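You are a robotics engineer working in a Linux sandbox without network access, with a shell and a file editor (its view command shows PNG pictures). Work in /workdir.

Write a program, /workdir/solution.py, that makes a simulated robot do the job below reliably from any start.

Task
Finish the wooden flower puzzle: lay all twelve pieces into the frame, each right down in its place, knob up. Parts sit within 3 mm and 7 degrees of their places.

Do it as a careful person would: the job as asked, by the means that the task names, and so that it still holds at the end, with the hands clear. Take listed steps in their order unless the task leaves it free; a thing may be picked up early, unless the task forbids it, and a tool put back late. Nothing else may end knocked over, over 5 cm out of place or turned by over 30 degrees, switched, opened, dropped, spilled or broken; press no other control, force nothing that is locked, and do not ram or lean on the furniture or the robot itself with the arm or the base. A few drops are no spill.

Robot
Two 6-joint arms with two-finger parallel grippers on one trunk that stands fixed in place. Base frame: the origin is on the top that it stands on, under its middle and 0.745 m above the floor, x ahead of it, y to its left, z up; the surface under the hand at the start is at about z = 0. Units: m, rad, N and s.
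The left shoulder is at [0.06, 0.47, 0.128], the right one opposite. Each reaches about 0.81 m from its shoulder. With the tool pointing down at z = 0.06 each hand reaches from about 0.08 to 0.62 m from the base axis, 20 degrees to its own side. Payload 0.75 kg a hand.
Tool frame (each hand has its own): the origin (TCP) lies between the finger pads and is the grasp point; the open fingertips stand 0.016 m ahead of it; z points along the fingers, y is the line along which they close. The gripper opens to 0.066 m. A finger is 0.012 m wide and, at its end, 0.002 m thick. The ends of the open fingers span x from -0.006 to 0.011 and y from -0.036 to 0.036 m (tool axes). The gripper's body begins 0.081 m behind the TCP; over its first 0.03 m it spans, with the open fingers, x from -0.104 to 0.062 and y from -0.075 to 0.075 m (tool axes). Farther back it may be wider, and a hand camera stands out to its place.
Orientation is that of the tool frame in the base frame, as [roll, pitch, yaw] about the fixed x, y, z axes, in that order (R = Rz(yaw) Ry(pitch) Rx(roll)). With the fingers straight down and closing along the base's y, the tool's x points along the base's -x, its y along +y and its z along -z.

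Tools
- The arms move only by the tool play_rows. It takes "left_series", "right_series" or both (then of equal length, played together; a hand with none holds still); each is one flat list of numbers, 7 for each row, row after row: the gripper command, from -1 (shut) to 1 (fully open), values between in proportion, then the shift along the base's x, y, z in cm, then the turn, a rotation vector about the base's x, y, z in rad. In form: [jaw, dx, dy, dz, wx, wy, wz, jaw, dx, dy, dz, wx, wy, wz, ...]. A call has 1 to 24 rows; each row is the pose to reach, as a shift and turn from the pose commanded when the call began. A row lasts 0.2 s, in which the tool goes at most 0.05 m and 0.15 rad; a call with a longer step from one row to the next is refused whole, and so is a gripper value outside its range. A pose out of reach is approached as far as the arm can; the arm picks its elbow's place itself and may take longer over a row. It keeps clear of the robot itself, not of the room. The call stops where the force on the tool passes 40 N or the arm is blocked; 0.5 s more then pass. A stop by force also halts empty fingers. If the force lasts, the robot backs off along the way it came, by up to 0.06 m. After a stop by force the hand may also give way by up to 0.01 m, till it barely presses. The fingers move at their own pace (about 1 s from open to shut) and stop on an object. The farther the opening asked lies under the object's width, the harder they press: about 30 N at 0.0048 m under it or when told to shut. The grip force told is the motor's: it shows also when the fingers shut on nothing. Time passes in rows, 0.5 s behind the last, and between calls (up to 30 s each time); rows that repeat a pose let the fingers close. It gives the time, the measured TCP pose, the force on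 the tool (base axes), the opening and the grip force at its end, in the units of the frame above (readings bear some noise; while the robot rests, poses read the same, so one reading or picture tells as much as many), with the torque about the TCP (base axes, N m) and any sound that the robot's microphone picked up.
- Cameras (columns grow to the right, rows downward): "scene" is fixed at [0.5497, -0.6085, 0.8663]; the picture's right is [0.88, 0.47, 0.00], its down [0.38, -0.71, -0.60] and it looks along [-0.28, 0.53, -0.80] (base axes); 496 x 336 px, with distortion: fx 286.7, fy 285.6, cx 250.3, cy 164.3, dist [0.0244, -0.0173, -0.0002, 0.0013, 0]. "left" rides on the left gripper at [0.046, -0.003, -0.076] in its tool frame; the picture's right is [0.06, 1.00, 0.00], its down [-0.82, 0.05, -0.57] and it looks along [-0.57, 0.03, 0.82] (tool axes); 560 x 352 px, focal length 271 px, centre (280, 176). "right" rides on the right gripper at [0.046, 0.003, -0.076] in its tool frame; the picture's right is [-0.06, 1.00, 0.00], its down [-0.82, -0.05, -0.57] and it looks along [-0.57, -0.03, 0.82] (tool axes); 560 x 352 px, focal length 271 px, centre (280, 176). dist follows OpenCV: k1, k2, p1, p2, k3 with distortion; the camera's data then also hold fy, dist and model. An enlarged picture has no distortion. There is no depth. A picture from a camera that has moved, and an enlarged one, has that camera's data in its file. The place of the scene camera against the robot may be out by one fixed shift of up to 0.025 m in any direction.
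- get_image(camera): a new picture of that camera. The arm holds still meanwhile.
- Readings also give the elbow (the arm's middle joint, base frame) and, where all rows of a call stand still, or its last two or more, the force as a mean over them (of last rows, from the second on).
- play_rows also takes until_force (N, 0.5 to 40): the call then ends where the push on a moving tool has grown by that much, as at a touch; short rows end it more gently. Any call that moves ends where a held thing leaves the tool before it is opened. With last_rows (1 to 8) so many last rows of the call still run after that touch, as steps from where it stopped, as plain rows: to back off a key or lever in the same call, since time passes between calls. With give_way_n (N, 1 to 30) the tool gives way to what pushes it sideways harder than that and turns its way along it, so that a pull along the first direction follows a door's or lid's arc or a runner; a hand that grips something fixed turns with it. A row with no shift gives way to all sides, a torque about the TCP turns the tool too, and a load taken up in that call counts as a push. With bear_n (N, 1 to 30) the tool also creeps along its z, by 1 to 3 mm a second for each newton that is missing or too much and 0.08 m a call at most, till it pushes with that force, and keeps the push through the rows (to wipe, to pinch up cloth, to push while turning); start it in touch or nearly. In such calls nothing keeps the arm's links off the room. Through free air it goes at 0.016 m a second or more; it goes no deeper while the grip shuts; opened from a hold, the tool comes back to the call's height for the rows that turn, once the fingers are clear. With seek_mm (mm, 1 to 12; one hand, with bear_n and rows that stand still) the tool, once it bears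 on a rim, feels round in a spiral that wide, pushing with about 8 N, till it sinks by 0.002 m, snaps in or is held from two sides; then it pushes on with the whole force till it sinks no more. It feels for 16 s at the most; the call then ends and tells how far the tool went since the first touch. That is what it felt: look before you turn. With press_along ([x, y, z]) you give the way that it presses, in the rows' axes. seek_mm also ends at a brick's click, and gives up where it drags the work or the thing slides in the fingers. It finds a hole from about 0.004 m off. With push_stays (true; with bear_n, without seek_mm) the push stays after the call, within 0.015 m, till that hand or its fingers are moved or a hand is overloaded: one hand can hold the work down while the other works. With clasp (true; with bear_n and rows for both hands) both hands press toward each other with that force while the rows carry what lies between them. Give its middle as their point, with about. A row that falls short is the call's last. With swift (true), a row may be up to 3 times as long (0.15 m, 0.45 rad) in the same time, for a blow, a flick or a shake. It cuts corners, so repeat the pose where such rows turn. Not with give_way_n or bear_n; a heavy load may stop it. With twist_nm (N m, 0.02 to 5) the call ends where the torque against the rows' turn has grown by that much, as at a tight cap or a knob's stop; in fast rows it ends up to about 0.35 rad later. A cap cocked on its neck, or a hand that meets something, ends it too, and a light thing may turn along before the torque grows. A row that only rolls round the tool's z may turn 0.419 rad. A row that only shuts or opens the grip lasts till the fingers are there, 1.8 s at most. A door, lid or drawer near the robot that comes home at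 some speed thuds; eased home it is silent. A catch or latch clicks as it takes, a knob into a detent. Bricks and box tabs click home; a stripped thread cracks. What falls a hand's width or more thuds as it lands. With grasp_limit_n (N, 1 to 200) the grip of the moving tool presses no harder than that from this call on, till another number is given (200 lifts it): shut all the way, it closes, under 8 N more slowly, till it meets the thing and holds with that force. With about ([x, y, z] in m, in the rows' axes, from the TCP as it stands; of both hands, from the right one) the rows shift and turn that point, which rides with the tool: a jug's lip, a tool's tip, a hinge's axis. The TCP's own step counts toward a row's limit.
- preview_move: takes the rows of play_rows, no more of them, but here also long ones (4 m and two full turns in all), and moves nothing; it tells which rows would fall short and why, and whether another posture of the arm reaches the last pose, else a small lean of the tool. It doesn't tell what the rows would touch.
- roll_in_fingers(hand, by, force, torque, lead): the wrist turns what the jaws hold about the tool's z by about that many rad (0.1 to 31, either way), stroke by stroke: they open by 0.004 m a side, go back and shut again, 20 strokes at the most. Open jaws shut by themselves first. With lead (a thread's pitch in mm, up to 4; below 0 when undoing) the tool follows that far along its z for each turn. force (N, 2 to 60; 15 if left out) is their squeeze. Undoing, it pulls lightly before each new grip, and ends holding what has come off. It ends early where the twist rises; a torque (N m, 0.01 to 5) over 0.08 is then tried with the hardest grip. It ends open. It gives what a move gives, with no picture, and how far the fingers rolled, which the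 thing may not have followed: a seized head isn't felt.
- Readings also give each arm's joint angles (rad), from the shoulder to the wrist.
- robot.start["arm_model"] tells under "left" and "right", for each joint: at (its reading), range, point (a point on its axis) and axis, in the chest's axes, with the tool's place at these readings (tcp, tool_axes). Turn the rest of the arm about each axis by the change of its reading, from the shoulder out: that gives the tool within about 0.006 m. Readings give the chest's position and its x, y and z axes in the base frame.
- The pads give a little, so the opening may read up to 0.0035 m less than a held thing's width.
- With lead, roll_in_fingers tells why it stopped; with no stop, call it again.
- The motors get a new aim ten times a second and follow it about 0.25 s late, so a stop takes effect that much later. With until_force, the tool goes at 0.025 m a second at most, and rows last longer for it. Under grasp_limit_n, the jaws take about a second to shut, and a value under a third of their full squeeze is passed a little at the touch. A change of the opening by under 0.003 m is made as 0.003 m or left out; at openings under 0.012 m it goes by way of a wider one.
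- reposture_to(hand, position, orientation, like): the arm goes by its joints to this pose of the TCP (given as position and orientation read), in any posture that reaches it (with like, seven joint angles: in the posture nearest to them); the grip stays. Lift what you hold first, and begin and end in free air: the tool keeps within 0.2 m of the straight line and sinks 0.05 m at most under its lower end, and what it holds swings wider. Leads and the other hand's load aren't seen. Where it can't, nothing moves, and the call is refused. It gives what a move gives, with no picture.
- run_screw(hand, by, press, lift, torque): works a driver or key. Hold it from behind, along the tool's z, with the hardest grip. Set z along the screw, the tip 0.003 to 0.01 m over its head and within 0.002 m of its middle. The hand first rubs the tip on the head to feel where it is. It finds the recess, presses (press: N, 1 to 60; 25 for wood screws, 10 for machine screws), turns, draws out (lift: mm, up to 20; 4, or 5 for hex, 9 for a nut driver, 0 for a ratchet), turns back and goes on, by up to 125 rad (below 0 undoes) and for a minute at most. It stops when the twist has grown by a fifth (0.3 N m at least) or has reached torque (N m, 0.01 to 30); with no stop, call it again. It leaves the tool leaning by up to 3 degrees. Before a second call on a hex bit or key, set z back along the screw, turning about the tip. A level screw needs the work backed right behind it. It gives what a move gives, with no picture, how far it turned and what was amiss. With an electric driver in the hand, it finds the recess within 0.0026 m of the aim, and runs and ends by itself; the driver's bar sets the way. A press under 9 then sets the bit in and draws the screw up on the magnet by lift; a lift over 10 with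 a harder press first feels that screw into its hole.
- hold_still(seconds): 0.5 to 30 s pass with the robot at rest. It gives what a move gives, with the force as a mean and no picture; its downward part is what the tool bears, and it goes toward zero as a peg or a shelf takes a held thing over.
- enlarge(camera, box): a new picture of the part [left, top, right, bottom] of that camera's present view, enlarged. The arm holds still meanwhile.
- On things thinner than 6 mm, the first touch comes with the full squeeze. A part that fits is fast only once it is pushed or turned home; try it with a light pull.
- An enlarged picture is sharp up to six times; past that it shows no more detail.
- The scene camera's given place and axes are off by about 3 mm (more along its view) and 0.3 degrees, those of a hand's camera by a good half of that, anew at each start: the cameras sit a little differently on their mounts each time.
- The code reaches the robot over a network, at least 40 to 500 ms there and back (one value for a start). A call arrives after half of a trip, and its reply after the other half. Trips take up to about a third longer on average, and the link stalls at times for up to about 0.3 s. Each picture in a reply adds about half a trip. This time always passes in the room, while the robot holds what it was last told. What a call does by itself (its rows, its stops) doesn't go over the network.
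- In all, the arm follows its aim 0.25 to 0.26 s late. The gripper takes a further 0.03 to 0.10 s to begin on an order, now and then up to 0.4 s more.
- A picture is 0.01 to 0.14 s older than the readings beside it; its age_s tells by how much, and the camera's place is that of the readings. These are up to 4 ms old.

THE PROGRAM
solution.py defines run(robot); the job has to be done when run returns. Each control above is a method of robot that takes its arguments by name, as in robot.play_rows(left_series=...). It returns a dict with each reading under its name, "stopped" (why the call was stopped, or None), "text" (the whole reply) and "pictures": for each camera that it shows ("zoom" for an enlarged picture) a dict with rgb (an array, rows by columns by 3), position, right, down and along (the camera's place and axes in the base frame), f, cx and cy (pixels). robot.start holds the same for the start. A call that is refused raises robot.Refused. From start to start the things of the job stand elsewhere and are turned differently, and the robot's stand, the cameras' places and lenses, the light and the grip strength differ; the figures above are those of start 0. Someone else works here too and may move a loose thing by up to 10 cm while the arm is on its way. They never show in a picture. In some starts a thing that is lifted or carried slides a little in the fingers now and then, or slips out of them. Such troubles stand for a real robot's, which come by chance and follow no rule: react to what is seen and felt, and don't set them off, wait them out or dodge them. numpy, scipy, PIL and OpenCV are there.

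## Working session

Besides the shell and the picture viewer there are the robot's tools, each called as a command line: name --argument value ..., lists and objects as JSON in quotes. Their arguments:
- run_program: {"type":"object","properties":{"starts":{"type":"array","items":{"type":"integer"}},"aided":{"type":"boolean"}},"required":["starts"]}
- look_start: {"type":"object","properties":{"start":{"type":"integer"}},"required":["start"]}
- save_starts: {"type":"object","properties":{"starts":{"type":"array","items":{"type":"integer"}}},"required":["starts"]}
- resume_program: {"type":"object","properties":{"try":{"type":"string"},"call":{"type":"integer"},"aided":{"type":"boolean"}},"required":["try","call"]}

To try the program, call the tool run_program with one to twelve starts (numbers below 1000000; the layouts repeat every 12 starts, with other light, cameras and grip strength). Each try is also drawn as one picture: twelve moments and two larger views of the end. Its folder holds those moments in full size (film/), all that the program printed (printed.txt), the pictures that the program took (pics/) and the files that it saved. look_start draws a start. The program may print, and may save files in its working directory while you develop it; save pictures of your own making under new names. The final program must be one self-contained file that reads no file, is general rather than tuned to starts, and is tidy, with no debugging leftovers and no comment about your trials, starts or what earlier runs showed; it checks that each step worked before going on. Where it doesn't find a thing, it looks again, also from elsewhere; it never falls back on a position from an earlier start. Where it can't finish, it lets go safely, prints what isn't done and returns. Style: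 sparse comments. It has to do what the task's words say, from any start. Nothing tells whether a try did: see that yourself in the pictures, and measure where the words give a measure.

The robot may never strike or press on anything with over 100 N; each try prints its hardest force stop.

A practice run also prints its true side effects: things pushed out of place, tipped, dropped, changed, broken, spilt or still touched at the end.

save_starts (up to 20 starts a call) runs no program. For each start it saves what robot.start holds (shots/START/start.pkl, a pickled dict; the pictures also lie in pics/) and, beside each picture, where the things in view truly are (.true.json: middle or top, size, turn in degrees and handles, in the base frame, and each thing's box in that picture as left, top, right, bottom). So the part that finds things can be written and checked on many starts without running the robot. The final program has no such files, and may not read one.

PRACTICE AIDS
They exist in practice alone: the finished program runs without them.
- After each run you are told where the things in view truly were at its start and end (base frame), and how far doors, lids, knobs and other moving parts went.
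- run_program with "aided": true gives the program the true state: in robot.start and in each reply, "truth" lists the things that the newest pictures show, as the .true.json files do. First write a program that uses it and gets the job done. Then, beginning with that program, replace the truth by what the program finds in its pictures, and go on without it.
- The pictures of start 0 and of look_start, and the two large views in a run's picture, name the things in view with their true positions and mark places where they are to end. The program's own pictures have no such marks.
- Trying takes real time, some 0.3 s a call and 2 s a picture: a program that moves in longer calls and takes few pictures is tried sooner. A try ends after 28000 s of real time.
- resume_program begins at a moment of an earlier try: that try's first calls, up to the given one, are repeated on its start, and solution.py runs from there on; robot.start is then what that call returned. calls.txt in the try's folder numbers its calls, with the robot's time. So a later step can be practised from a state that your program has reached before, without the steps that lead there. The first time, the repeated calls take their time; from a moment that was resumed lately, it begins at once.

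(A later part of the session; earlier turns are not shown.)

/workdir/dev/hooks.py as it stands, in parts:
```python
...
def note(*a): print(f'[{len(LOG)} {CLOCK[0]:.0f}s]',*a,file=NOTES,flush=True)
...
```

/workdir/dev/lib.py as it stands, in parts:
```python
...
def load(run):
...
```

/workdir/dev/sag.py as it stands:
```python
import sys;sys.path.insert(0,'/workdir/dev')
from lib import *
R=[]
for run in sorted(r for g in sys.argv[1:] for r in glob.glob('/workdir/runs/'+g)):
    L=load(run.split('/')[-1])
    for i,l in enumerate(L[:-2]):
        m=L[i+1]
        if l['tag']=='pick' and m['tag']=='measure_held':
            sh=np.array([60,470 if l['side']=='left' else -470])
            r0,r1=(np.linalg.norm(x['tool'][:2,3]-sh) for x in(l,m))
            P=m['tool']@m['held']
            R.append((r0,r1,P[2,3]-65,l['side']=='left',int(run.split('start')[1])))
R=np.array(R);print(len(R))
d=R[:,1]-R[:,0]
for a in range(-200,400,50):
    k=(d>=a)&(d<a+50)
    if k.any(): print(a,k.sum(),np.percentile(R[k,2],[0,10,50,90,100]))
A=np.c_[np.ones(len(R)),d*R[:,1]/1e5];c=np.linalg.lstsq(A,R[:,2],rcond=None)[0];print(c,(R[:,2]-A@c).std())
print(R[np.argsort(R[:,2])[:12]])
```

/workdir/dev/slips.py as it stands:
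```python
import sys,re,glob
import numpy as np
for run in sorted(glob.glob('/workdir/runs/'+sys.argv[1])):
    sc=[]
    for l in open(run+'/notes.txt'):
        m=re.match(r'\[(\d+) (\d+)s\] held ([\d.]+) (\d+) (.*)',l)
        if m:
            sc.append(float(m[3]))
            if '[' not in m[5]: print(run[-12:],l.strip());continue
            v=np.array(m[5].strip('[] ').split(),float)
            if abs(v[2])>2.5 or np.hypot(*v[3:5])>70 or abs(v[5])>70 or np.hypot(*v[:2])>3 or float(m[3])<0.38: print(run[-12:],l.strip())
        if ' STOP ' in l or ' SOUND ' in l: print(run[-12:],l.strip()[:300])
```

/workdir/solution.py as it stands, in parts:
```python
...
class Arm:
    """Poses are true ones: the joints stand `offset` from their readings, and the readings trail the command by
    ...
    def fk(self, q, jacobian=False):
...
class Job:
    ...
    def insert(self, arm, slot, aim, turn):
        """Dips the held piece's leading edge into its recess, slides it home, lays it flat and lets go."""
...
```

run_program --starts '[203,201,216,217,218,219,220,221,222,223,224,226]' --aided true

```text
start 203: the program ran to its end; ended at 1291 s after 875 calls; force stops 0; side effects: none; picture: runs/033_start203/film.png
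truly, at the start (base frame, m): puzzle frame middle [0.323, -0.021, 0.009], turned -88.0 degrees; yellow petal piece middle [0.434, 0.188, 0.022], turned 40.0 degrees; yellow petal piece middle [0.35, 0.204, 0.022], turned -160.0 degrees; yellow petal piece middle [0.256, 0.4, 0.022], turned 30.0 degrees; yellow petal piece middle [0.433, -0.367, 0.022], turned -127.0 degrees; yellow petal piece middle [0.36, -0.424, 0.022], turned -28.0 degrees; yellow petal piece middle [0.16, -0.356, 0.014], turned -159.0 degrees; orange middle piece middle [0.353, -0.252, 0.022], turned -79.0 degrees; large leaf piece middle [0.321, 0.283, 0.022], turned 8.0 degrees; long leaf piece middle [0.433, -0.271, 0.022], turned -114.0 degrees; broad leaf piece middle [0.277, -0.385, 0.022], turned 111.0 degrees; small leaf piece middle [0.162, 0.29, 0.014], turned -82.0 degrees; brown stalk piece middle [0.399, 0.346, 0.022], turned -93.0 degrees; puzzle parts board middle [0.35, 0.275, 0.004], turned -90.0 degrees; puzzle pieces board middle [0.355, -0.322, 0.004], turned -89.0 degrees
truly, at the end (base frame, m): puzzle frame middle [0.321, -0.02, 0.009], turned -88.0 degrees; yellow petal piece middle [0.343, -0.055, 0.027], turned 114.0 degrees; yellow petal piece middle [0.32, -0.087, 0.027], turned 174.0 degrees; yellow petal piece middle [0.383, -0.059, 0.027], turned 55.0 degrees; yellow petal piece middle [0.399, -0.095, 0.027], turned -6.0 degrees; yellow petal piece middle [0.375, -0.127, 0.027], turned -66.0 degrees; yellow petal piece middle [0.336, -0.123, 0.027], turned -125.0 degrees; orange middle piece middle [0.36, -0.092, 0.027], turned 174.0 degrees; large leaf piece middle [0.246, -0.001, 0.027], turned -96.0 degrees; long leaf piece middle [0.32, 0.081, 0.027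], turned 20.0 degrees; broad leaf piece middle [0.351, 0.021, 0.027], turned -8.0 degrees; small leaf piece middle [0.281, -0.056, 0.027], turned -108.0 degrees; brown stalk piece middle [0.279, 0.037, 0.027], turned -49.0 degrees; puzzle pieces board middle [0.355, -0.322, 0.004], turned -89.0 degrees; puzzle parts board middle [0.35, 0.275, 0.004], turned -90.0 degrees; yellow t-shirt middle [0.305, -0.586, 0.028], its own corners (two of the hem, then the upper outer ends) [[0.242, -0.568, 0.002], [0.271, -0.655, 0.002], [0.301, -0.682, 0.001], [0.261, -0.504, 0.001]], the middle of its top edge [0.405, -0.607, 0.002], 20% lying open
All twelve pieces lie in their places.

start 201: the program ran to its end; ended at 1180 s after 1066 calls; force stops 0; side effects: none; picture: runs/033_start201/film.png
truly, at the start (base frame, m): puzzle frame middle [0.403, -0.021, 0.009], turned 12.0 degrees; yellow petal piece middle [0.446, 0.19, 0.022], turned 45.0 degrees; yellow petal piece middle [0.362, 0.221, 0.022], turned 1.0 degrees; yellow petal piece middle [0.212, 0.332, 0.018], turned 89.0 degrees; yellow petal piece middle [0.445, -0.414, 0.022], turned -56.0 degrees; yellow petal piece middle [0.342, -0.431, 0.022], turned 69.0 degrees; yellow petal piece middle [0.213, -0.259, 0.018], turned 145.0 degrees; orange middle piece middle [0.358, -0.297, 0.022], turned 147.0 degrees; large leaf piece middle [0.349, 0.375, 0.022], turned 104.0 degrees; long leaf piece middle [0.429, -0.266, 0.022], turned -115.0 degrees; broad leaf piece middle [0.206, -0.358, 0.018], turned 180.0 degrees; small leaf piece middle [0.249, 0.256, 0.022], turned 75.0 degrees; brown stalk piece middle [0.484, 0.288, 0.022], turned 37.0 degrees; puzzle parts board middle [0.356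, 0.27, 0.004], turned -85.0 degrees; puzzle pieces board middle [0.35, -0.315, 0.004], turned -90.0 degrees
truly, at the end (base frame, m): puzzle frame middle [0.402, -0.026, 0.009], turned 12.0 degrees; yellow petal piece middle [0.463, 0.063, 0.027], turned 94.0 degrees; yellow petal piece middle [0.498, 0.045, 0.027], turned 33.0 degrees; yellow petal piece middle [0.43, 0.041, 0.027], turned 154.0 degrees; yellow petal piece middle [0.432, 0.002, 0.027], turned -146.0 degrees; yellow petal piece middle [0.468, -0.016, 0.027], turned -86.0 degrees; yellow petal piece middle [0.5, 0.006, 0.027], turned -28.0 degrees; orange middle piece middle [0.466, 0.024, 0.027], turned 93.0 degrees; large leaf piece middle [0.395, -0.103, 0.027], turned 4.0 degrees; long leaf piece middle [0.302, -0.044, 0.027], turned 120.0 degrees; broad leaf piece middle [0.355, -0.004, 0.027], turned 92.0 degrees; small leaf piece middle [0.444, -0.06, 0.027], turned -9.0 degrees; brown stalk piece middle [0.352, -0.077, 0.027], turned 50.0 degrees; puzzle pieces board middle [0.35, -0.315, 0.004], turned -90.0 degrees; puzzle parts board middle [0.356, 0.27, 0.004], turned -85.0 degrees; yellow t-shirt middle [0.305, -0.586, 0.028], its own corners (two of the hem, then the upper outer ends) [[0.242, -0.568, 0.002], [0.271, -0.655, 0.002], [0.301, -0.682, 0.001], [0.261, -0.504, 0.001]], the middle of its top edge [0.405, -0.607, 0.002], 20% lying open
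Setback: the small leaf is not where it was
All twelve pieces lie in their places.

start 216: the program ran to its end; ended at 1235 s after 1021 calls; force stops 0; side effects: none; picture: runs/033_start216/film.png
truly, at the start (base frame, m): puzzle frame middle [0.308, -0.021, 0.009], turned 162.0 degrees; yellow petal piece middle [0.463, 0.173, 0.022], turned 125.0 degrees; yellow petal piece middle [0.344, 0.272, 0.022], turned 84.0 degrees; yellow petal piece middle [0.465, -0.424, 0.022], turned 158.0 degrees; yellow petal piece middle [0.354, -0.411, 0.022], turned 24.0 degrees; yellow petal piece middle [0.232, -0.272, 0.022], turned 174.0 degrees; orange middle piece middle [0.353, -0.3, 0.022], turned -80.0 degrees; large leaf piece middle [0.327, 0.386, 0.022], turned 124.0 degrees; long leaf piece middle [0.457, -0.295, 0.022], turned 151.0 degrees; broad leaf piece middle [0.202, -0.416, 0.018], turned -175.0 degrees; brown stalk piece middle [0.415, 0.318, 0.022], turned -80.0 degrees; puzzle parts board middle [0.334, 0.275, 0.004], turned -85.0 degrees; puzzle pieces board middle [0.35, -0.333, 0.004], turned -92.0 degrees
truly, at the end (base frame, m): puzzle frame middle [0.298, -0.028, 0.009], turned 163.0 degrees; yellow petal piece middle [0.235, -0.006, 0.027], turned 65.0 degrees; yellow petal piece middle [0.196, -0.009, 0.027], turned 125.0 degrees; yellow petal piece middle [0.257, -0.039, 0.027], turned 6.0 degrees; yellow petal piece middle [0.201, -0.077, 0.027], turned -115.0 degrees; yellow petal piece middle [0.179, -0.045, 0.027], turned -175.0 degrees; yellow petal piece middle [0.241, -0.074, 0.027], turned -54.0 degrees; orange middle piece middle [0.217, -0.042, 0.027], turned 125.0 degrees; large leaf piece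 middle [0.341, 0.036, 0.027], turned 155.0 degrees; long leaf piece middle [0.394, -0.06, 0.027], turned -89.0 degrees; broad leaf piece middle [0.328, -0.07, 0.027], turned -116.0 degrees; small leaf piece middle [0.278, 0.021, 0.027], turned 143.0 degrees; brown stalk piece middle [0.366, -0.008, 0.027], turned -158.0 degrees; puzzle pieces board middle [0.35, -0.333, 0.004], turned -92.0 degrees; puzzle parts board middle [0.334, 0.275, 0.004], turned -85.0 degrees; yellow t-shirt middle [0.305, -0.586, 0.028], its own corners (two of the hem, then the upper outer ends) [[0.242, -0.568, 0.002], [0.271, -0.655, 0.002], [0.301, -0.682, 0.001], [0.261, -0.504, 0.001]], the middle of its top edge [0.405, -0.607, 0.002], 20% lying open
Setback: the petal is not where it was
Setback: the petal is not where it was
Setback: the petal is not where it was
All twelve pieces lie in their places.

start 217: the program ran to its end; ended at 1329 s after 1133 calls; force stops 0; side effects: none; picture: runs/033_start217/film.png
truly, at the start (base frame, m): puzzle frame middle [0.354, -0.009, 0.009], turned -89.0 degrees; yellow petal piece middle [0.46, 0.185, 0.022], turned -115.0 degrees; yellow petal piece middle [0.357, 0.24, 0.022], turned 1.0 degrees; yellow petal piece middle [0.112, 0.242, 0.014], turned 118.0 degrees; yellow petal piece middle [0.471, -0.391, 0.022], turned -8.0 degrees; yellow petal piece middle [0.34, -0.44, 0.022], turned 59.0 degrees; yellow petal piece middle [0.228, -0.279, 0.022], turned 52.0 degrees; orange middle piece middle [0.372, -0.33, 0.022], turned -144.0 degrees; large leaf piece middle [0.355, 0.353, 0.022], turned 130.0 degrees; long leaf piece middle [0.482, -0.271, 0.019], turned -120.0 degrees; broad leaf piece middle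 [0.249, -0.388, 0.022], turned -38.0 degrees; small leaf piece middle [0.281, 0.245, 0.022], turned 165.0 degrees; brown stalk piece middle [0.435, 0.312, 0.022], turned -85.0 degrees; puzzle parts board middle [0.35, 0.275, 0.004], turned -90.0 degrees; puzzle pieces board middle [0.347, -0.329, 0.004], turned -89.0 degrees
truly, at the end (base frame, m): puzzle frame middle [0.346, -0.017, 0.009], turned -92.0 degrees; yellow petal piece middle [0.366, -0.054, 0.027], turned 110.0 degrees; yellow petal piece middle [0.405, -0.06, 0.027], turned 50.0 degrees; yellow petal piece middle [0.418, -0.097, 0.027], turned -10.0 degrees; yellow petal piece middle [0.34, -0.083, 0.027], turned 170.0 degrees; yellow petal piece middle [0.393, -0.128, 0.027], turned -70.0 degrees; yellow petal piece middle [0.354, -0.121, 0.027], turned -130.0 degrees; orange middle piece middle [0.379, -0.092, 0.027], turned -130.0 degrees; large leaf piece middle [0.274, 0.008, 0.027], turned -101.0 degrees; long leaf piece middle [0.353, 0.084, 0.027], turned 15.0 degrees; broad leaf piece middle [0.379, 0.023, 0.027], turned -12.0 degrees; small leaf piece middle [0.304, -0.049, 0.027], turned -112.0 degrees; puzzle pieces board middle [0.347, -0.329, 0.004], turned -89.0 degrees; puzzle parts board middle [0.35, 0.275, 0.004], turned -90.0 degrees; yellow t-shirt middle [0.305, -0.586, 0.028], its own corners (two of the hem, then the upper outer ends) [[0.242, -0.568, 0.002], [0.271, -0.655, 0.002], [0.301, -0.682, 0.001], [0.261, -0.504, 0.001]], the middle of its top edge [0.405, -0.607, 0.002], 20% lying open
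Setback: the large leaf is not under the hand
Setback: the large leaf is not where it was
Setback: the petal is not where it was
Setback: the petal is not where it was
All twelve pieces lie in their places.

start 218: the program ran to its end; ended at 1225 s after 1059 calls; force stops 0; side effects: none; picture: runs/033_start218/film.png
truly, at the start (base frame, m): puzzle frame middle [0.334, -0.009, 0.009], turned -176.0 degrees; yellow petal piece middle [0.439, 0.213, 0.022], turned 81.0 degrees; yellow petal piece middle [0.36, 0.159, 0.022], turned 40.0 degrees; yellow petal piece middle [0.257, 0.384, 0.022], turned -71.0 degrees; yellow petal piece middle [0.485, -0.421, 0.019], turned 96.0 degrees; yellow petal piece middle [0.368, -0.377, 0.022], turned 103.0 degrees; yellow petal piece middle [0.23, -0.274, 0.022], turned 65.0 degrees; orange middle piece middle [0.35, -0.245, 0.022], turned -80.0 degrees; large leaf piece middle [0.394, 0.276, 0.022], turned 7.0 degrees; long leaf piece middle [0.454, -0.297, 0.022], turned 116.0 degrees; broad leaf piece middle [0.211, -0.404, 0.018], turned 110.0 degrees; small leaf piece middle [0.254, 0.243, 0.022], turned 70.0 degrees; brown stalk piece middle [0.457, 0.38, 0.022], turned -38.0 degrees; puzzle parts board middle [0.332, 0.279, 0.004], turned -90.0 degrees; puzzle pieces board middle [0.35, -0.315, 0.004], turned -90.0 degrees
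truly, at the end (base frame, m): puzzle frame middle [0.324, -0.006, 0.009], turned -177.0 degrees; yellow petal piece middle [0.257, -0.006, 0.027], turned 85.0 degrees; yellow petal piece middle [0.218, -0.063, 0.027], turned -155.0 degrees; yellow petal piece middle [0.222, -0.023, 0.027], turned 145.0 degrees; yellow petal piece middle [0.287, -0.068, 0.027], turned -36.0 degrees; yellow petal piece middle [0.251, -0.085, 0.027], turned -95.0 degrees; yellow petal piece middle [0.29, -0.029, 0.027], turned 25.0 degrees; orange middle piece middle [0.253, -0.046, 0.027], turned 145.0 degrees; large leaf piece middle [0.342, 0.069, 0.027], turned 175.0 degrees; long leaf piece middle [0.425, -0.003, 0.027], turned -68.0 degrees; broad leaf piece middle [0.367, -0.035, 0.027], turned -97.0 degrees; small leaf piece middle [0.288, 0.034, 0.027], turned 163.0 degrees; brown stalk piece middle [0.381, 0.037, 0.027], turned -138.0 degrees; puzzle pieces board middle [0.35, -0.314, 0.004], turned -90.0 degrees; puzzle parts board middle [0.333, 0.279, 0.004], turned -90.0 degrees; yellow t-shirt middle [0.305, -0.586, 0.028], its own corners (two of the hem, then the upper outer ends) [[0.242, -0.568, 0.002], [0.271, -0.655, 0.002], [0.301, -0.682, 0.001], [0.261, -0.504, 0.001]], the middle of its top edge [0.405, -0.607, 0.002], 20% lying open
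All twelve pieces lie in their places.

start 219: the program ran to its end; ended at 1546 s after 1227 calls; force stops 0; side effects: none; picture: runs/033_start219/film.png
truly, at the start (base frame, m): puzzle frame middle [0.371, -0.035, 0.009], turned 3.0 degrees; yellow petal piece middle [0.452, 0.213, 0.022], turned -2.0 degrees; yellow petal piece middle [0.348, 0.29, 0.022], turned 151.0 degrees; yellow petal piece middle [0.26, 0.369, 0.022], turned 91.0 degrees; yellow petal piece middle [0.42, -0.411, 0.022], turned 96.0 degrees; yellow petal piece middle [0.352, -0.34, 0.022], turned -3.0 degrees; yellow petal piece middle [0.233, -0.268, 0.022], turned 97.0 degrees; orange middle piece middle [0.327, -0.212, 0.022], turned 139.0 degrees; large leaf piece middle [0.341, 0.411, 0.02], turned 129.0 degrees; long leaf piece middle [0.438, -0.286, 0.022], turned -37.0 degrees; broad leaf piece middle [0.207, -0.358, 0.018], turned 46.0 degrees; small leaf piece middle [0.243, 0.273, 0.022], turned -112.0 degrees; brown stalk piece middle [0.461, 0.349, 0.021], turned -126.0 degrees; puzzle parts board middle [0.335, 0.279, 0.004], turned -90.0 degrees; puzzle pieces board middle [0.346, -0.305, 0.004], turned -88.0 degrees
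truly, at the end (base frame, m): puzzle frame middle [0.367, -0.042, 0.009], turned 4.0 degrees; yellow petal piece middle [0.471, 0.015, 0.027], turned 26.0 degrees; yellow petal piece middle [0.403, 0.021, 0.027], turned 146.0 degrees; yellow petal piece middle [0.439, 0.038, 0.027], turned 86.0 degrees; yellow petal piece middle [0.433, -0.041, 0.027], turned -94.0 degrees; yellow petal piece middle [0.401, -0.019, 0.027], turned -154.0 degrees; yellow petal piece middle [0.469, -0.023, 0.027], turned -34.0 degrees; orange middle piece middle [0.435, -0.002, 0.027], turned 86.0 degrees; large leaf piece middle [0.351, -0.118, 0.027], turned -4.0 degrees; long leaf piece middle [0.266, -0.047, 0.027], turned 112.0 degrees; broad leaf piece middle [0.324, -0.014, 0.027], turned 84.0 degrees; small leaf piece middle [0.404, -0.082, 0.027], turned -16.0 degrees; brown stalk piece middle [0.311, -0.086, 0.027], turned 43.0 degrees; puzzle pieces board middle [0.346, -0.305, 0.004], turned -88.0 degrees; puzzle parts board middle [0.335, 0.279, 0.004], turned -90.0 degrees; yellow t-shirt middle [0.305, -0.586, 0.028], its own corners (two of the hem, then the upper outer ends) [[0.242, -0.568, 0.002], [0.271, -0.655, 0.002], [0.301, -0.682, 0.001], [0.261, -0.504, 0.001]], the middle of its top edge [0.405, -0.607, 0.002], 20% lying open
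Setback: the long leaf is not under the hand
Setback: the long leaf is not where it was
All twelve pieces lie in their places.

start 220: the program ran to its end; ended at 1681 s after 1271 calls; force stops 0; side effects: none; picture: runs/033_start220/film.png
truly, at the start (base frame, m): puzzle frame middle [0.33, 0.08, 0.009], turned -90.0 degrees; yellow petal piece middle [0.482, 0.283, 0.022], turned -166.0 degrees; yellow petal piece middle [0.356, 0.318, 0.022], turned -156.0 degrees; yellow petal piece middle [0.276, 0.514, 0.02], turned -17.0 degrees; yellow petal piece middle [0.429, -0.283, 0.022], turned 110.0 degrees; yellow petal piece middle [0.356, -0.305, 0.022], turned -78.0 degrees; orange middle piece middle [0.35, -0.145, 0.022], turned -80.0 degrees; large leaf piece middle [0.357, 0.407, 0.022], turned -65.0 degrees; long leaf piece middle [0.406, -0.092, 0.022], turned -175.0 degrees; broad leaf piece middle [0.281, -0.271, 0.022], turned -143.0 degrees; small leaf piece middle [0.275, 0.376, 0.022], turned 91.0 degrees; brown stalk piece middle [0.45, 0.5, 0.022], turned 101.0 degrees; puzzle parts board middle [0.35, 0.388, 0.004], turned -86.0 degrees; puzzle pieces board middle [0.35, -0.215, 0.004], turned -90.0 degrees
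truly, at the end (base frame, m): puzzle frame middle [0.327, 0.086, 0.009], turned -90.0 degrees; yellow petal piece middle [0.349, 0.05, 0.027], turned 111.0 degrees; yellow petal piece middle [0.388, 0.045, 0.027], turned 53.0 degrees; yellow petal piece middle [0.339, -0.018, 0.027], turned -128.0 degrees; yellow petal piece middle [0.402, 0.008, 0.027], turned -8.0 degrees; yellow petal piece middle [0.378, -0.023, 0.027], turned -68.0 degrees; yellow petal piece middle [0.324, 0.019, 0.027], turned 172.0 degrees; orange middle piece middle [0.363, 0.012, 0.027], turned -8.0 degrees; large leaf piece middle [0.253, 0.107, 0.027], turned -98.0 degrees; long leaf piece middle [0.329, 0.186, 0.027], turned 19.0 degrees; broad leaf piece middle [0.358, 0.126, 0.027], turned -9.0 degrees; small leaf piece middle [0.286, 0.051, 0.027], turned -110.0 degrees; brown stalk piece middle [0.288, 0.144, 0.027], turned -51.0 degrees; yellow t-shirt middle [0.305, -0.486, 0.028], its own corners (two of the hem, then the upper outer ends) [[0.242, -0.468, 0.002], [0.271, -0.555, 0.002], [0.301, -0.582, 0.001], [0.261, -0.404, 0.001]], the middle of its top edge [0.405, -0.507, 0.002], 20% lying open; puzzle parts board middle [0.35, 0.388, 0.004], turned -86.0 degrees; puzzle pieces board middle [0.35, -0.215, 0.004], turned -90.0 degrees
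Setback: the petal is not where it was
Setback: the petal is not where it was
All twelve pieces lie in their places.

start 221: the program ran to its end; ended at 1623 s after 1434 calls; force stops 0; side effects: none; picture: runs/033_start221/film.png
truly, at the start (base frame, m): puzzle frame middle [0.331, -0.028, 0.009], turned -86.0 degrees; yellow petal piece middle [0.435, 0.226, 0.022], turned -102.0 degrees; yellow petal piece middle [0.342, 0.173, 0.022], turned -120.0 degrees; yellow petal piece middle [0.209, 0.35, 0.017], turned 129.0 degrees; yellow petal piece middle [0.433, -0.358, 0.022], turned -152.0 degrees; yellow petal piece middle [0.322, -0.431, 0.022], turned -84.0 degrees; yellow petal piece middle [0.252, -0.322, 0.022], turned 63.0 degrees; orange middle piece middle [0.35, -0.245, 0.022], turned -80.0 degrees; large leaf piece middle [0.316, 0.338, 0.022], turned 45.0 degrees; long leaf piece middle [0.469, -0.289, 0.022], turned -15.0 degrees; broad leaf piece middle [0.145, -0.327, 0.014], turned 52.0 degrees; brown stalk piece middle [0.484, 0.356, 0.021], turned 23.0 degrees; puzzle parts board middle [0.352, 0.282, 0.004], turned -89.0 degrees; puzzle pieces board middle [0.35, -0.315, 0.004], turned -90.0 degrees
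truly, at the end (base frame, m): puzzle frame middle [0.328, -0.02, 0.009], turned -87.0 degrees; yellow petal piece middle [0.351, -0.054, 0.027], turned 115.0 degrees; yellow petal piece middle [0.391, -0.058, 0.027], turned 57.0 degrees; yellow petal piece middle [0.329, -0.087, 0.027], turned 175.0 degrees; yellow petal piece middle [0.408, -0.093, 0.027], turned -5.0 degrees; yellow petal piece middle [0.385, -0.126, 0.027], turned -65.0 degrees; yellow petal piece middle [0.346, -0.122, 0.027], turned -127.0 degrees; orange middle piece middle [0.369, -0.09, 0.027], turned 175.0 degrees; large leaf piece middle [0.254, -0.002, 0.027], turned -95.0 degrees; long leaf piece middle [0.326, 0.081, 0.027], turned 21.0 degrees; broad leaf piece middle [0.357, 0.023, 0.027], turned -7.0 degrees; small leaf piece middle [0.288, -0.055, 0.027], turned -107.0 degrees; brown stalk piece middle [0.286, 0.037, 0.027], turned -48.0 degrees; puzzle pieces board middle [0.35, -0.315, 0.004], turned -90.0 degrees; puzzle parts board middle [0.352, 0.282, 0.004], turned -89.0 degrees; yellow t-shirt middle [0.305, -0.586, 0.028], its own corners (two of the hem, then the upper outer ends) [[0.242, -0.568, 0.002], [0.271, -0.655, 0.002], [0.301, -0.682, 0.001], [0.261, -0.504, 0.001]], the middle of its top edge [0.405, -0.607, 0.002], 20% lying open
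Setback: the petal is not under the hand
Setback: the petal is not where it was
All twelve pieces lie in their places.

start 222: the program ran to its end; ended at 1127 s after 853 calls; force stops 0; side effects: none; picture: runs/033_start222/film.png
truly, at the start (base frame, m): puzzle frame middle [0.342, -0.009, 0.009], turned -7.0 degrees; yellow petal piece middle [0.46, 0.182, 0.022], turned -24.0 degrees; yellow petal piece middle [0.384, 0.237, 0.022], turned -177.0 degrees; yellow petal piece middle [0.207, 0.341, 0.014], turned -41.0 degrees; yellow petal piece middle [0.483, -0.447, 0.019], turned -18.0 degrees; yellow petal piece middle [0.354, -0.403, 0.022], turned -58.0 degrees; yellow petal piece middle [0.241, -0.254, 0.022], turned 47.0 degrees; orange middle piece middle [0.378, -0.18, 0.019], turned 47.0 degrees; large leaf piece middle [0.318, 0.321, 0.022], turned 96.0 degrees; long leaf piece middle [0.465, -0.252, 0.022], turned -178.0 degrees; small leaf piece middle [0.233, 0.271, 0.022], turned -47.0 degrees; brown stalk piece middle [0.479, 0.363, 0.022], turned -44.0 degrees; puzzle parts board middle [0.349, 0.281, 0.004], turned -93.0 degrees; puzzle pieces board middle [0.35, -0.315, 0.004], turned -90.0 degrees
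truly, at the end (base frame, m): puzzle frame middle [0.34, -0.012, 0.009], turned -8.0 degrees; yellow petal piece middle [0.428, 0.051, 0.027], turned 73.0 degrees; yellow petal piece middle [0.389, 0.042, 0.027], turned 134.0 degrees; yellow petal piece middle [0.455, 0.023, 0.027], turned 14.0 degrees; yellow petal piece middle [0.444, -0.015, 0.027], turned -46.0 degrees; yellow petal piece middle [0.379, 0.004, 0.027], turned -167.0 degrees; yellow petal piece middle [0.405, -0.024, 0.027], turned -106.0 degrees; orange middle piece middle [0.417, 0.013, 0.027], turned 14.0 degrees; large leaf piece middle [0.308, -0.082, 0.027], turned -16.0 degrees; long leaf piece middle [0.24, 0.004, 0.027], turned 99.0 degrees; broad leaf piece middle [0.304, 0.024, 0.027], turned 71.0 degrees; small leaf piece middle [0.368, -0.058, 0.027], turned -28.0 degrees; brown stalk piece middle [0.276, -0.042, 0.027], turned 31.0 degrees; puzzle pieces board middle [0.35, -0.315, 0.004], turned -90.0 degrees; puzzle parts board middle [0.349, 0.281, 0.004], turned -93.0 degrees; yellow t-shirt middle [0.305, -0.586, 0.028], its own corners (two of the hem, then the upper outer ends) [[0.242, -0.568, 0.002], [0.271, -0.655, 0.002], [0.301, -0.682, 0.001], [0.261, -0.504, 0.001]], the middle of its top edge [0.405, -0.607, 0.002], 20% lying open
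All twelve pieces lie in their places.

start 223: the program ran to its end; ended at 1122 s after 950 calls; force stops 0; side effects: none; picture: runs/033_start223/film.png
truly, at the start (base frame, m): puzzle frame middle [0.326, -0.016, 0.009], turned -87.0 degrees; yellow petal piece middle [0.472, 0.172, 0.019], turned 103.0 degrees; yellow petal piece middle [0.356, 0.186, 0.022], turned -31.0 degrees; yellow petal piece middle [0.236, 0.321, 0.022], turned -23.0 degrees; yellow petal piece middle [0.469, -0.394, 0.022], turned -30.0 degrees; yellow petal piece middle [0.361, -0.368, 0.022], turned -4.0 degrees; yellow petal piece middle [0.262, -0.311, 0.022], turned 23.0 degrees; orange middle piece middle [0.348, -0.23, 0.022], turned -101.0 degrees; large leaf piece middle [0.346, 0.336, 0.022], turned -64.0 degrees; long leaf piece middle [0.48, -0.32, 0.022], turned 175.0 degrees; broad leaf piece middle [0.206, -0.382, 0.018], turned -160.0 degrees; small leaf piece middle [0.257, 0.244, 0.022], turned 71.0 degrees; brown stalk piece middle [0.418, 0.321, 0.022], turned -84.0 degrees; puzzle parts board middle [0.334, 0.282, 0.004], turned -89.0 degrees; puzzle pieces board middle [0.356, -0.333, 0.004], turned -89.0 degrees
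truly, at the end (base frame, m): puzzle frame middle [0.326, -0.015, 0.009], turned -86.0 degrees; yellow petal piece middle [0.389, -0.052, 0.027], turned 56.0 degrees; yellow petal piece middle [0.327, -0.082, 0.027], turned 176.0 degrees; yellow petal piece middle [0.349, -0.05, 0.027], turned 116.0 degrees; yellow petal piece middle [0.383, -0.121, 0.027], turned -64.0 degrees; yellow petal piece middle [0.406, -0.088, 0.027], turned -4.0 degrees; yellow petal piece middle [0.344, -0.118, 0.027], turned -124.0 degrees; orange middle piece middle [0.366, -0.086, 0.027], turned 116.0 degrees; large leaf piece middle [0.251, 0.001, 0.027], turned -94.0 degrees; long leaf piece middle [0.322, 0.086, 0.027], turned 21.0 degrees; broad leaf piece middle [0.354, 0.027, 0.027], turned -6.0 degrees; small leaf piece middle [0.287, -0.052, 0.027], turned -107.0 degrees; brown stalk piece middle [0.282, 0.041, 0.027], turned -47.0 degrees; puzzle pieces board middle [0.356, -0.333, 0.004], turned -89.0 degrees; puzzle parts board middle [0.334, 0.282, 0.004], turned -89.0 degrees; yellow t-shirt middle [0.305, -0.586, 0.028], its own corners (two of the hem, then the upper outer ends) [[0.242, -0.568, 0.002], [0.271, -0.655, 0.002], [0.301, -0.682, 0.001], [0.261, -0.504, 0.001]], the middle of its top edge [0.405, -0.607, 0.002], 20% lying open
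All twelve pieces lie in their places.

start 224: the program ran to its end; ended at 1402 s after 988 calls; force stops 0; side effects: none; picture: runs/033_start224/film.png
truly, at the start (base frame, m): puzzle frame middle [0.341, -0.006, 0.009], turned 17.0 degrees; yellow petal piece middle [0.46, 0.185, 0.022], turned -27.0 degrees; yellow petal piece middle [0.378, 0.241, 0.022], turned -156.0 degrees; yellow petal piece middle [0.267, 0.398, 0.022], turned 36.0 degrees; yellow petal piece middle [0.428, -0.399, 0.022], turned 167.0 degrees; yellow petal piece middle [0.386, -0.31, 0.022], turned 24.0 degrees; yellow petal piece middle [0.269, -0.262, 0.022], turned -110.0 degrees; orange middle piece middle [0.356, -0.2, 0.022], turned -144.0 degrees; large leaf piece middle [0.381, 0.363, 0.022], turned 74.0 degrees; long leaf piece middle [0.469, -0.297, 0.022], turned -165.0 degrees; broad leaf piece middle [0.204, -0.394, 0.014], turned -68.0 degrees; small leaf piece middle [0.263, 0.276, 0.022], turned 4.0 degrees; brown stalk piece middle [0.49, 0.34, 0.02], turned 30.0 degrees; puzzle parts board middle [0.35, 0.275, 0.004], turned -90.0 degrees; puzzle pieces board middle [0.35, -0.315, 0.004], turned -90.0 degrees
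truly, at the end (base frame, m): puzzle frame middle [0.339, -0.006, 0.009], turned 17.0 degrees; yellow petal piece middle [0.428, 0.076, 0.027], turned 40.0 degrees; yellow petal piece middle [0.434, 0.037, 0.027], turned -20.0 degrees; yellow petal piece middle [0.36, 0.064, 0.027], turned 161.0 degrees; yellow petal piece middle [0.404, 0.012, 0.027], turned -81.0 degrees; yellow petal piece middle [0.39, 0.089, 0.027], turned 100.0 degrees; yellow petal piece middle [0.366, 0.025, 0.027], turned -140.0 degrees; orange middle piece middle [0.397, 0.051, 0.027], turned -140.0 degrees; large leaf piece middle [0.341, -0.083, 0.027], turned 10.0 degrees; long leaf piece middle [0.242, -0.033, 0.027], turned 126.0 degrees; broad leaf piece middle [0.291, 0.012, 0.027], turned 98.0 degrees; small leaf piece middle [0.384, -0.035, 0.027], turned -2.0 degrees; brown stalk piece middle [0.295, -0.061, 0.027], turned 57.0 degrees; puzzle pieces board middle [0.35, -0.315, 0.004], turned -90.0 degrees; puzzle parts board middle [0.35, 0.275, 0.004], turned -90.0 degrees; yellow t-shirt middle [0.305, -0.586, 0.028], its own corners (two of the hem, then the upper outer ends) [[0.242, -0.568, 0.002], [0.271, -0.655, 0.002], [0.301, -0.682, 0.001], [0.261, -0.504, 0.001]], the middle of its top edge [0.405, -0.607, 0.002], 20% lying open
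Setback: the petal is not under the hand
Setback: the petal is not where it was
All twelve pieces lie in their places.

start 226: the program ran to its end; ended at 1529 s after 1165 calls; force stops 0; side effects: none; picture: runs/033_start226/film.png
truly, at the start (base frame, m): puzzle frame middle [0.318, -0.02, 0.009], turned -89.0 degrees; yellow petal piece middle [0.443, 0.198, 0.022], turned 43.0 degrees; yellow petal piece middle [0.359, 0.209, 0.022], turned -157.0 degrees; yellow petal piece middle [0.241, 0.389, 0.022], turned 71.0 degrees; yellow petal piece middle [0.468, -0.381, 0.022], turned 8.0 degrees; yellow petal piece middle [0.402, -0.427, 0.022], turned 89.0 degrees; yellow petal piece middle [0.154, -0.292, 0.014], turned 58.0 degrees; orange middle piece middle [0.363, -0.295, 0.022], turned -87.0 degrees; large leaf piece middle [0.381, 0.336, 0.022], turned 67.0 degrees; long leaf piece middle [0.442, -0.3, 0.022], turned -154.0 degrees; broad leaf piece middle [0.268, -0.367, 0.022], turned -108.0 degrees; small leaf piece middle [0.272, 0.263, 0.022], turned 72.0 degrees; brown stalk piece middle [0.487, 0.331, 0.02], turned 117.0 degrees; puzzle parts board middle [0.355, 0.279, 0.004], turned -87.0 degrees; puzzle pieces board middle [0.35, -0.315, 0.004], turned -90.0 degrees
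truly, at the end (base frame, m): puzzle frame middle [0.318, -0.017, 0.009], turned -88.0 degrees; yellow petal piece middle [0.34, -0.051, 0.027], turned 114.0 degrees; yellow petal piece middle [0.38, -0.056, 0.027], turned 55.0 degrees; yellow petal piece middle [0.317, -0.084, 0.027], turned 174.0 degrees; yellow petal piece middle [0.372, -0.124, 0.027], turned -66.0 degrees; yellow petal piece middle [0.333, -0.12, 0.027], turned -125.0 degrees; yellow petal piece middle [0.396, -0.092, 0.027], turned -6.0 degrees; orange middle piece middle [0.357, -0.088, 0.027], turned 174.0 degrees; large leaf piece middle [0.243, 0.002, 0.027], turned -96.0 degrees; long leaf piece middle [0.317, 0.084, 0.027], turned 20.0 degrees; broad leaf piece middle [0.348, 0.025, 0.027], turned -8.0 degrees; small leaf piece middle [0.277, -0.053, 0.027], turned -108.0 degrees; brown stalk piece middle [0.276, 0.041, 0.027], turned -49.0 degrees; puzzle pieces board middle [0.35, -0.315, 0.004], turned -90.0 degrees; puzzle parts board middle [0.355, 0.279, 0.004], turned -87.0 degrees; yellow t-shirt middle [0.305, -0.586, 0.028], its own corners (two of the hem, then the upper outer ends) [[0.242, -0.568, 0.002], [0.271, -0.655, 0.002], [0.301, -0.682, 0.001], [0.261, -0.504, 0.001]], the middle of its top edge [0.405, -0.607, 0.002], 20% lying open
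Setback: the petal is not under the hand
Setback: the petal is not where it was
Setback: the petal is not where it was
Setback: the petal is not where it was
All twelve pieces lie in their places.
```

View /workdir/runs/033_start217/film.png

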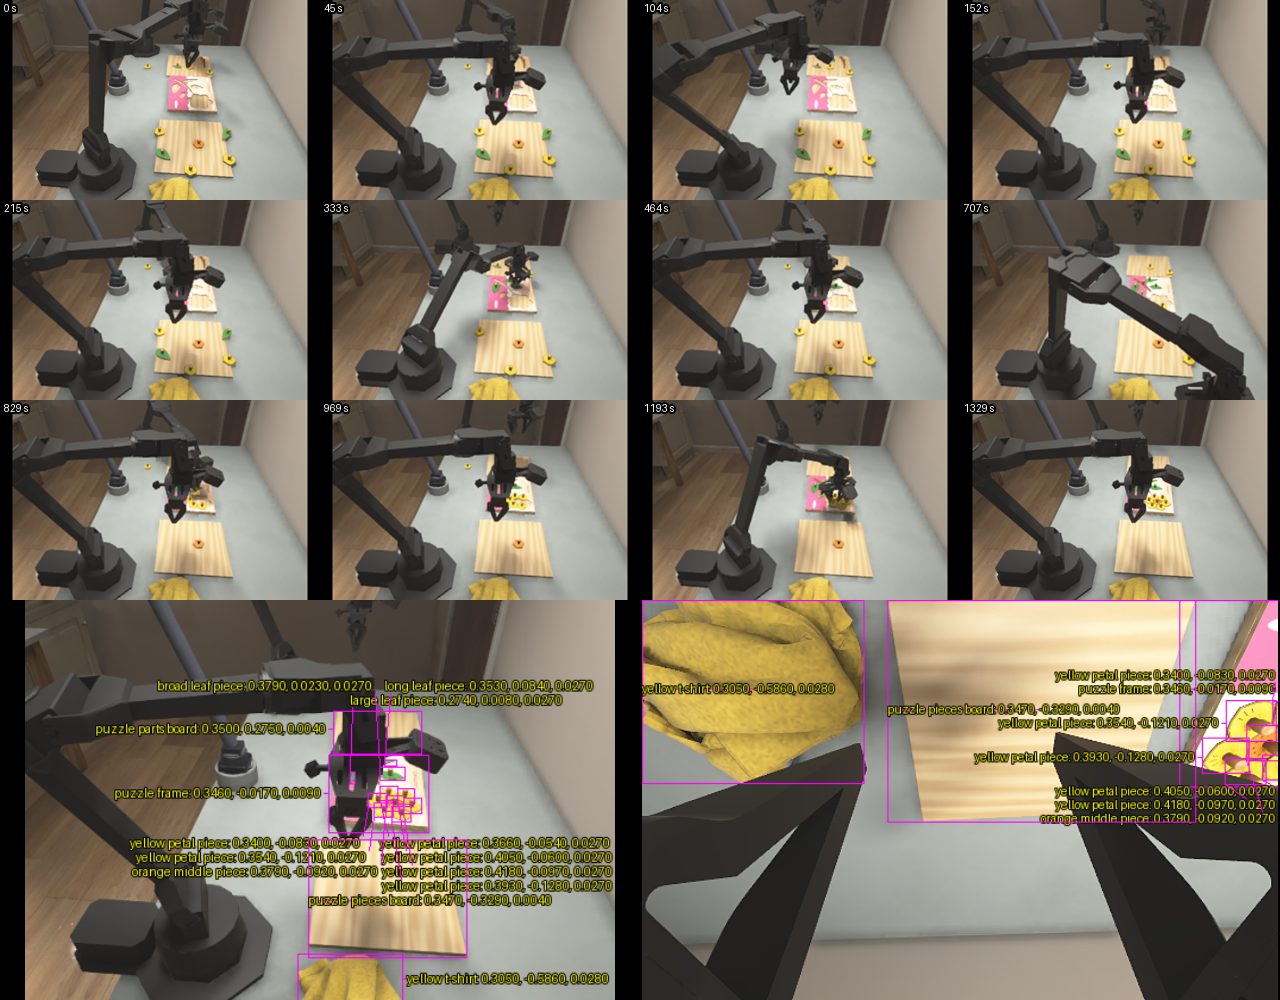

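```bash
cd /workdir; python dev/sag.py '033_*' | head -14; python dev/slips.py '033_*' | tail -30; python dev/sm.py '033_start217' '033_start221' '033_start220' | cut -c1-240
```

```text
174
-150 1 [-11.36 -11.36 -11.36 -11.36 -11.36]
-100 1 [5.01 5.01 5.01 5.01 5.01]
-50 8 [-7.93 -4.19  1.63  5.75  5.9 ]
0 26 [-5.58 -2.38  3.3   5.54  6.65]
50 15 [1.93 2.76 5.4  7.29 9.31]
100 25 [-10.42   1.9    5.16   6.63   8.78]
150 28 [-9.3   1.65  4.85  8.98 13.55]
200 26 [-11.48  -1.45   4.15   6.52   9.44]
250 12 [-1.06  0.96  4.67  8.38 10.4 ]
300 13 [-9.47 -7.29  2.35  7.19  9.81]
350 15 [ 1.11  3.97  8.31 12.48 14.56]
[2.08 1.96] 4.248051275208209
[[274.18 480.08 -11.48   0.   224.  ]
033_start201 [114 675s] held 0.63 35 [ -1.3  -1.5  -6.2   4.6  -1.4 -23.1]
033_start201 [152 894s] held 0.71 36 [-0.5 -0.7 -8.  -5.  -9.8  4.2]
033_start203 [63 438s] held 0.3 35 [  0.4  -1.   -1.5 -13.    4.9  -4.1]
033_start216 [30 137s] held 0.51 60 [ 0.1 -0.8 -6.2  9.2 -3.4  6. ]
033_start218 [181 1082s] held 0.72 39 [-0.4 -3.5  0.9 -4.9 -0.4 -5. ]
033_start218 [196 1167s] held 0.53 46 [  3.5  -1.4   1.4  -3.3 -13.6   0.7]
033_start219 [102 653s] held 0.67 37 [-0.  -0.1 -5.6 -5.6  0.1 12.4]
033_start219 [145 933s] held 0.85 36 [-2.8  2.2 -3.7 62.7 30.  18.6]
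033_start220 [192 1231s] held 0.84 29 [ -0.6  -0.2  -0.5 -23.9  66.3   3.2]
033_start221 [305 1553s] held 0.46 36 [  1.5  -0.5   5.2  10.6 -74.2   1.9]
033_start223 [41 217s] held 0.53 74 [  0.7   0.8  -4.3   9.5  12.6 -89.6]
033_start223 [63 363s] held 0.36 33 [ 0.3  1.  -0.5 -1.2 10.6 -3.9]
033_start223 [65 370s] held 0.37 33 [ 0.   0.   0.1 -2.8  7.1 -0.4]
033_start223 [150 904s] held 0.57 31 [ -3.   -0.7   1.4 -14.2   4.8   8.5]
033_start224 [116 800s] held 0.62 34 [-0.   2.  -3.3 14.6 -1.5 12.5]
033_start224 [150 1038s] held 0.82 30 [  1.1   0.6   0.5   3.4   3.9 -73.9]
033_start224 [183 1234s] held 0.87 37 [ -0.3   0.7  -3.6 -12.6   7.7 100.6]
033_start226 [63 370s] held 0.41 31 [-0.9 -0.1  2.8  6.3 40.4 -3.2]
033_start226 [157 991s] held 0.76 34 [  0.3  -0.4  -2.7 -14.2   6.    3.4]
## 033_start217
 SURVEY SURVEY
27/128s large leaf 0 left 0.06 [240. 0.] SETBACK@28 the large leaf is not under the hand SETBACK@34 the large leaf is not where it was
36/168s large leaf 0 left 0.06 [240. 0.] room0.5 <way34 r0 z0.3> c0:0.27/0.61
47/236s long leaf 1 right 0.78 [45. 20.6] room0.5 <way45 r0 z-0.0> c1:0.32/0.43
58/300s broad leaf 2 right 0.44 [45. 13.8] room0.5 <way68 r0 z-0.1> c2:0.19/0.7
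69/363s small leaf 3 left 0.18 [240. -6.9] room0.5 <way47 r2 z2.4> c3:0.34/0.59
80/440s stalk 4 left 0.28 [285. 0.] room0.5 <way136 r0 z-0.2> c4:0.95/0.53
91/513s petal 10 right 0.09 [345. 0.] room1.1 <way178 r0 z0.1> c10:0.14/0.75
102/588s petal 5 right 0.1 [315. 0.] room0.64 <way115 r0 z1.0> c5:0.16/0.75 c10:0.17/0.75 SETBACK@119 the petal is not where it was SETBACK@125 the petal is not where it was
127/722s petal 9 right 0.05 [240. 0.] room0.33 <way-117 r0 z0.4> c9:0.18/0.74 c10:0.13/0.73
140/802s petal 8 left 0.43 [195. 13.8] room0.61 <way-169 r0 z-0.2> c8:0.15/0.76 c9:0.15/0.74
153/885s petal 7 left 0.61 [270. 20.6] room0.66 <way-107 r0 z-0.5> c7:0.19/0.75 c8:0.32/0.75 SURVEY SURVEY
180/986s petal 6 left 50.0 right [315. 0.]
186/1054s petal 6 right 0.07 [45. 0.] room0.6 <way56 r0 z0.6> c6:0.19/0.73 c5:0.44/0.71 INTRUDER@198 11 5 -0.435931364511654
200/1112s petal 5 right 0.43 [270. 0.] room0.55 <way116 r0 z0.3> c5:0.14/0.75 c10:4.01/0.69 c10:4.19/0.68
216/1182s petal 10 right 0.52 [75. 6.9] room0.56 <way180 r0 z-0.4> c10:0.15/0.75 c5:0.21/0.71
230/1247s middle 11 right 0.11 [210. 6.9] room0.36 <way120 r0 z-0.1> c11:0.45/0.63 c9:0.26/0.73 c10:0.22/0.73 c7:0.17/0.73 c2:0.16/0.68 c4:0.4/0.59 c0:0.82/0.63 c3:0.45/0.65 END@257 cpu 247 real 1775 calls 1133
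## 033_start221
 SURVEY SURVEY
27/123s large leaf 0 left 0.04 [225. 0.] room0.5 <way27 r0 z-0.2> c0:0.29/0.61
38/193s long leaf 1 right 0.32 [45. 13.8] room0.5 <way43 r0 z0.2> c1:0.35/0.45
49/261s broad leaf 2 right 2.46 left [315. -20.6]
55/322s broad leaf 2 left 0.04 [315. 0.] room0.5 <way-51 r0 z-0.1> c2:None/0.37 c2:0.2/0.64
68/385s stalk 4 left 0.27 [285. 0.] room0.5 <way129 r2 z4.4> c4:2.54/0.47 c4:2.69/0.59
81/460s stalk 4 right 0.08 [270. 0.] room0.5 <way-103 r0 z-0.8> c4:0.58/0.63
92/540s petal 5 right 0.11 [315. 0.] room1.1 <way112 r0 z0.3> c5:0.26/0.73
103/617s petal 10 right 0.08 [15. 0.] room0.67 <way175 r0 z-0.8> c10:0.2/0.74 c5:0.37/0.73
116/702s petal 6 right 0.07 [45. 0.] SETBACK@117 the petal is not under the hand SETBACK@123 the petal is not where it was INTRUDER@123 6 5 0.12399422674348208
125/771s petal 5 right 0.43 [90. 0.] room0.59 <way112 r0 z-0.3> c5:0.17/0.72 c10:0.23/0.72
138/834s petal 6 right 0.07 [45. 0.] room0.67 <way53 r0 z-0.2> c6:0.21/0.72 c5:0.19/0.72
151/907s petal 9 left 0.89 [255. -28.6] room0.3 <way121 r0 z-0.8> c9:0.43/0.69 c10:0.14/0.69
164/986s petal 8 left 0.44 [180. 13.8] room0.14 <way-176 r0 z0.2> c8:0.25/0.71 c9:0.53/0.71
182/1077s petal 7 left 0.58 [45. -13.8] room0.35 <way-114 r0 z0.3> c7:0.19/0.69 c8:0.1/0.73 INTRUDER@194 11 9 0.07664943191319568
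196/1148s petal 9 right 0.07 [240. -6.9] room0.55 <way-120 r0 z-0.3> c9:0.13/0.72 c8:0.23/0.73 c10:0.13/0.73
211/1209s middle 11 right 0.13 [330. 6.9] room0.58 <way117 r0 z-0.1> c11:0.38/0.59 c9:3.97/0.66 c9:3.77/0.74 c10:0.11/0.71 INTRUDER@230 9 11 0.25701055781371374
232/1285s petal 9 right 1.1 [150. 0.] room0.58 <way-120 r0 z-0.4> c9:0.09/0.71 c8:0.4/0.72 c10:0.13/0.73 INTRUDER@245 11 8 0.34348125277572567
247/1355s petal 8 right 0.05 [300. 0.] room0.48 <way-60 r0 z0.2> c8:0.22/0.73 c9:0.15/0.72 c7:0.19/0.72
262/1415s middle 11 right 0.78 [120. -6.9] room0.69 <way117 r0 z1.1> c11:0.5/0.6 c9:0.12/0.72 c10:0.32/0.74 c6:0.13/0.71 SURVEY SURVEY
302/1527s small leaf 3 left 0.19 [195. -6.9] room0.5 <way40 r2 z2.9> c3:0.31/0.61 c0:0.22/0.59 c8:0.2/0.72 c9:0.14/0.7 c11:0.44/0.57 c7:0.44/0.71 c10:0.33/0.71 END@328 cpu 308 real 2163 calls 1434
## 033_start220
 SURVEY SURVEY
27/135s large leaf 0 left 0.1 [255. 0.] room0.5 <way39 r0 z-0.4> c0:0.4/0.56
38/219s long leaf 1 right 50.01 left [60. 0.]
45/297s long leaf 1 left 0.04 [135. 0.] room0.5 <way-64 r0 z-0.3> c1:0.45/0.41
56/371s broad leaf 2 right 1.29 left [240. -28.6]
62/441s broad leaf 2 left 0.22 [105. 0.] room0.5 <way-38 r0 z-0.4> c2:None/0.39 c2:0.21/0.6
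75/520s small leaf 3 left 0.04 [45. 0.] room0.5 <way51 r0 z-0.4> c3:0.87/0.4
91/611s stalk 4 left 0.29 [270. 0.] room0.5 <way141 r0 z-1.3> c4:0.86/0.56
102/697s petal 6 right 0.29 [45. 13.8] room1.1 <way62 r0 z0.5> c6:0.09/0.64
113/782s petal 5 right 0.08 [315. 0.] room0.48 <way122 r0 z0.2> c5:0.24/0.72 c6:0.22/0.62
126/875s petal 10 left 0.28 [75. 13.8] room0.49 <way70 r0 z-0.1> c10:0.24/0.68 SETBACK@142 the petal is not where it was SETBACK@148 the petal is not where it was
150/1016s petal 7 left 0.05 [255. 0.] room0.35 <way-103 r0 z0.7> c7:0.21/0.53 c6:0.22/0.62
163/1090s petal 8 left 0.05 [195. 0.] room0.5 <way-166 r0 z1.7> c8:0.13/0.56 SURVEY SURVEY INTRUDER@187 9 8 0.3878814040910007
189/1209s petal 8 left 0.27 [30. 0.] room0.56 <way-166 r0 z0.2> c8:0.25/0.57
201/1292s petal 9 right 0.12 [90. 0.] room0.27 <way-111 r0 z1.8> c9:0.31/0.69 c8:0.69/0.56 c10:0.39/0.67 INTRUDER@214 11 8 -0.35971503546144407
216/1394s petal 8 right 0.52 [300. 20.6] room0.44 <way-52 r2 z1.7> (c7:4.1/0.48) c8:0.35/0.57 c7:4.7/0.5 c7:4.33/0.67
233/1489s petal 7 left 0.5 [300. 0.] room0.28 <way-103 r0 z1.1> c7:0.1/0.54 c6:0.5/0.61 c8:0.54/0.59
248/1564s middle 11 right 0.21 [210. -6.9] room-0.47 <way126 r0 z0.4> c11:0.41/0.49 c9:0.16/0.63 c10:0.15/0.7 c7:0.15/0.66 c6:0.21/0.62 c3:None/0.36 c3:0.33/0.57 c0:1.05/0.55 c0:0.63/0.57 END@278 cpu 258 real 2048 calls 1271
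```

```bash
cd /workdir && cat > dev/drop.py <<'E'


DROP=dict(armed=False,rng=np.random.default_rng(int(time.time())%100000),n=0,max=4,p=0.4)
_pick=Job.pick
def pick(self,arm,piece,grasp):
    _pick(self,arm,piece,grasp)
    DROP['armed']=DROP['n']<DROP['max'] and DROP['rng'].random()<DROP['p']
Job.pick=pick
_play=Arm.play
def play(self,commands):
    if not(DROP['armed'] and self.jaw==0 and len(commands)>3): return _play(self,commands)
    DROP['armed']=False;DROP['n']+=1
    k=int(DROP['rng'].integers(0,min(len(commands),20)-1))
    note('DROP',JOB[0].load.kind.name,k,len(commands),self.fk(commands[k]+self.offset)[:3,3])
    real=self.robot.play_rows
    def rows(**kw):
        (key,v),=kw.items();v=np.array(v).reshape(-1,7);v[k:k+2,0]=-0.35
        del self.robot.play_rows
        return real(**{key:[float(x) for x in v.ravel()]})
    self.robot.play_rows=rows
    _play(self,commands)
    _play(self,[self.command])
    r=self.robot.get_image(camera='scene')
    note('DROPPED',self.opening,[(t.get('name'),t.get('middle')) for t in r['truth'] if JOB[0].load.kind.name in str(t.get('name'))] if r.get('truth') else None)
Arm.play=play
E
cat src/[a-h]_*.py dev/hooks.py dev/drop.py > solution.py && python -m py_compile solution.py; python - <<'E'
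import sys;sys.path.insert(0,'/workdir/dev')
from lib import *
L=load('033_start217');print(L[30]['truth'][:2] if isinstance(L[30]['truth'],list) else L[30]['truth'])
E
```

```text
[{'name': 'puzzle frame', 'centre': [0.354, -0.009, 0.009], 'size': [0.28, 0.21, 0.018], 'yaw': -89.0, 'tilt': 0, 'foot_top_z': [0.0, 0.018]}, {'name': 'yellow petal piece', 'centre': [0.46, 0.185, 0.022], 'size': [0.041, 0.042, 0.027], 'yaw': -115.0, 'tilt': 0, 'foot_top_z': [0.008, 0.035]}]
```

```bash
cd /workdir && sed -i "s/(t.get('name'),t.get('middle'))/(t['centre'],t['yaw'],t['tilt'])/" dev/drop.py && cat src/[a-h]_*.py dev/hooks.py dev/drop.py > solution.py && python -m py_compile solution.py
```

```text
(no output)
```

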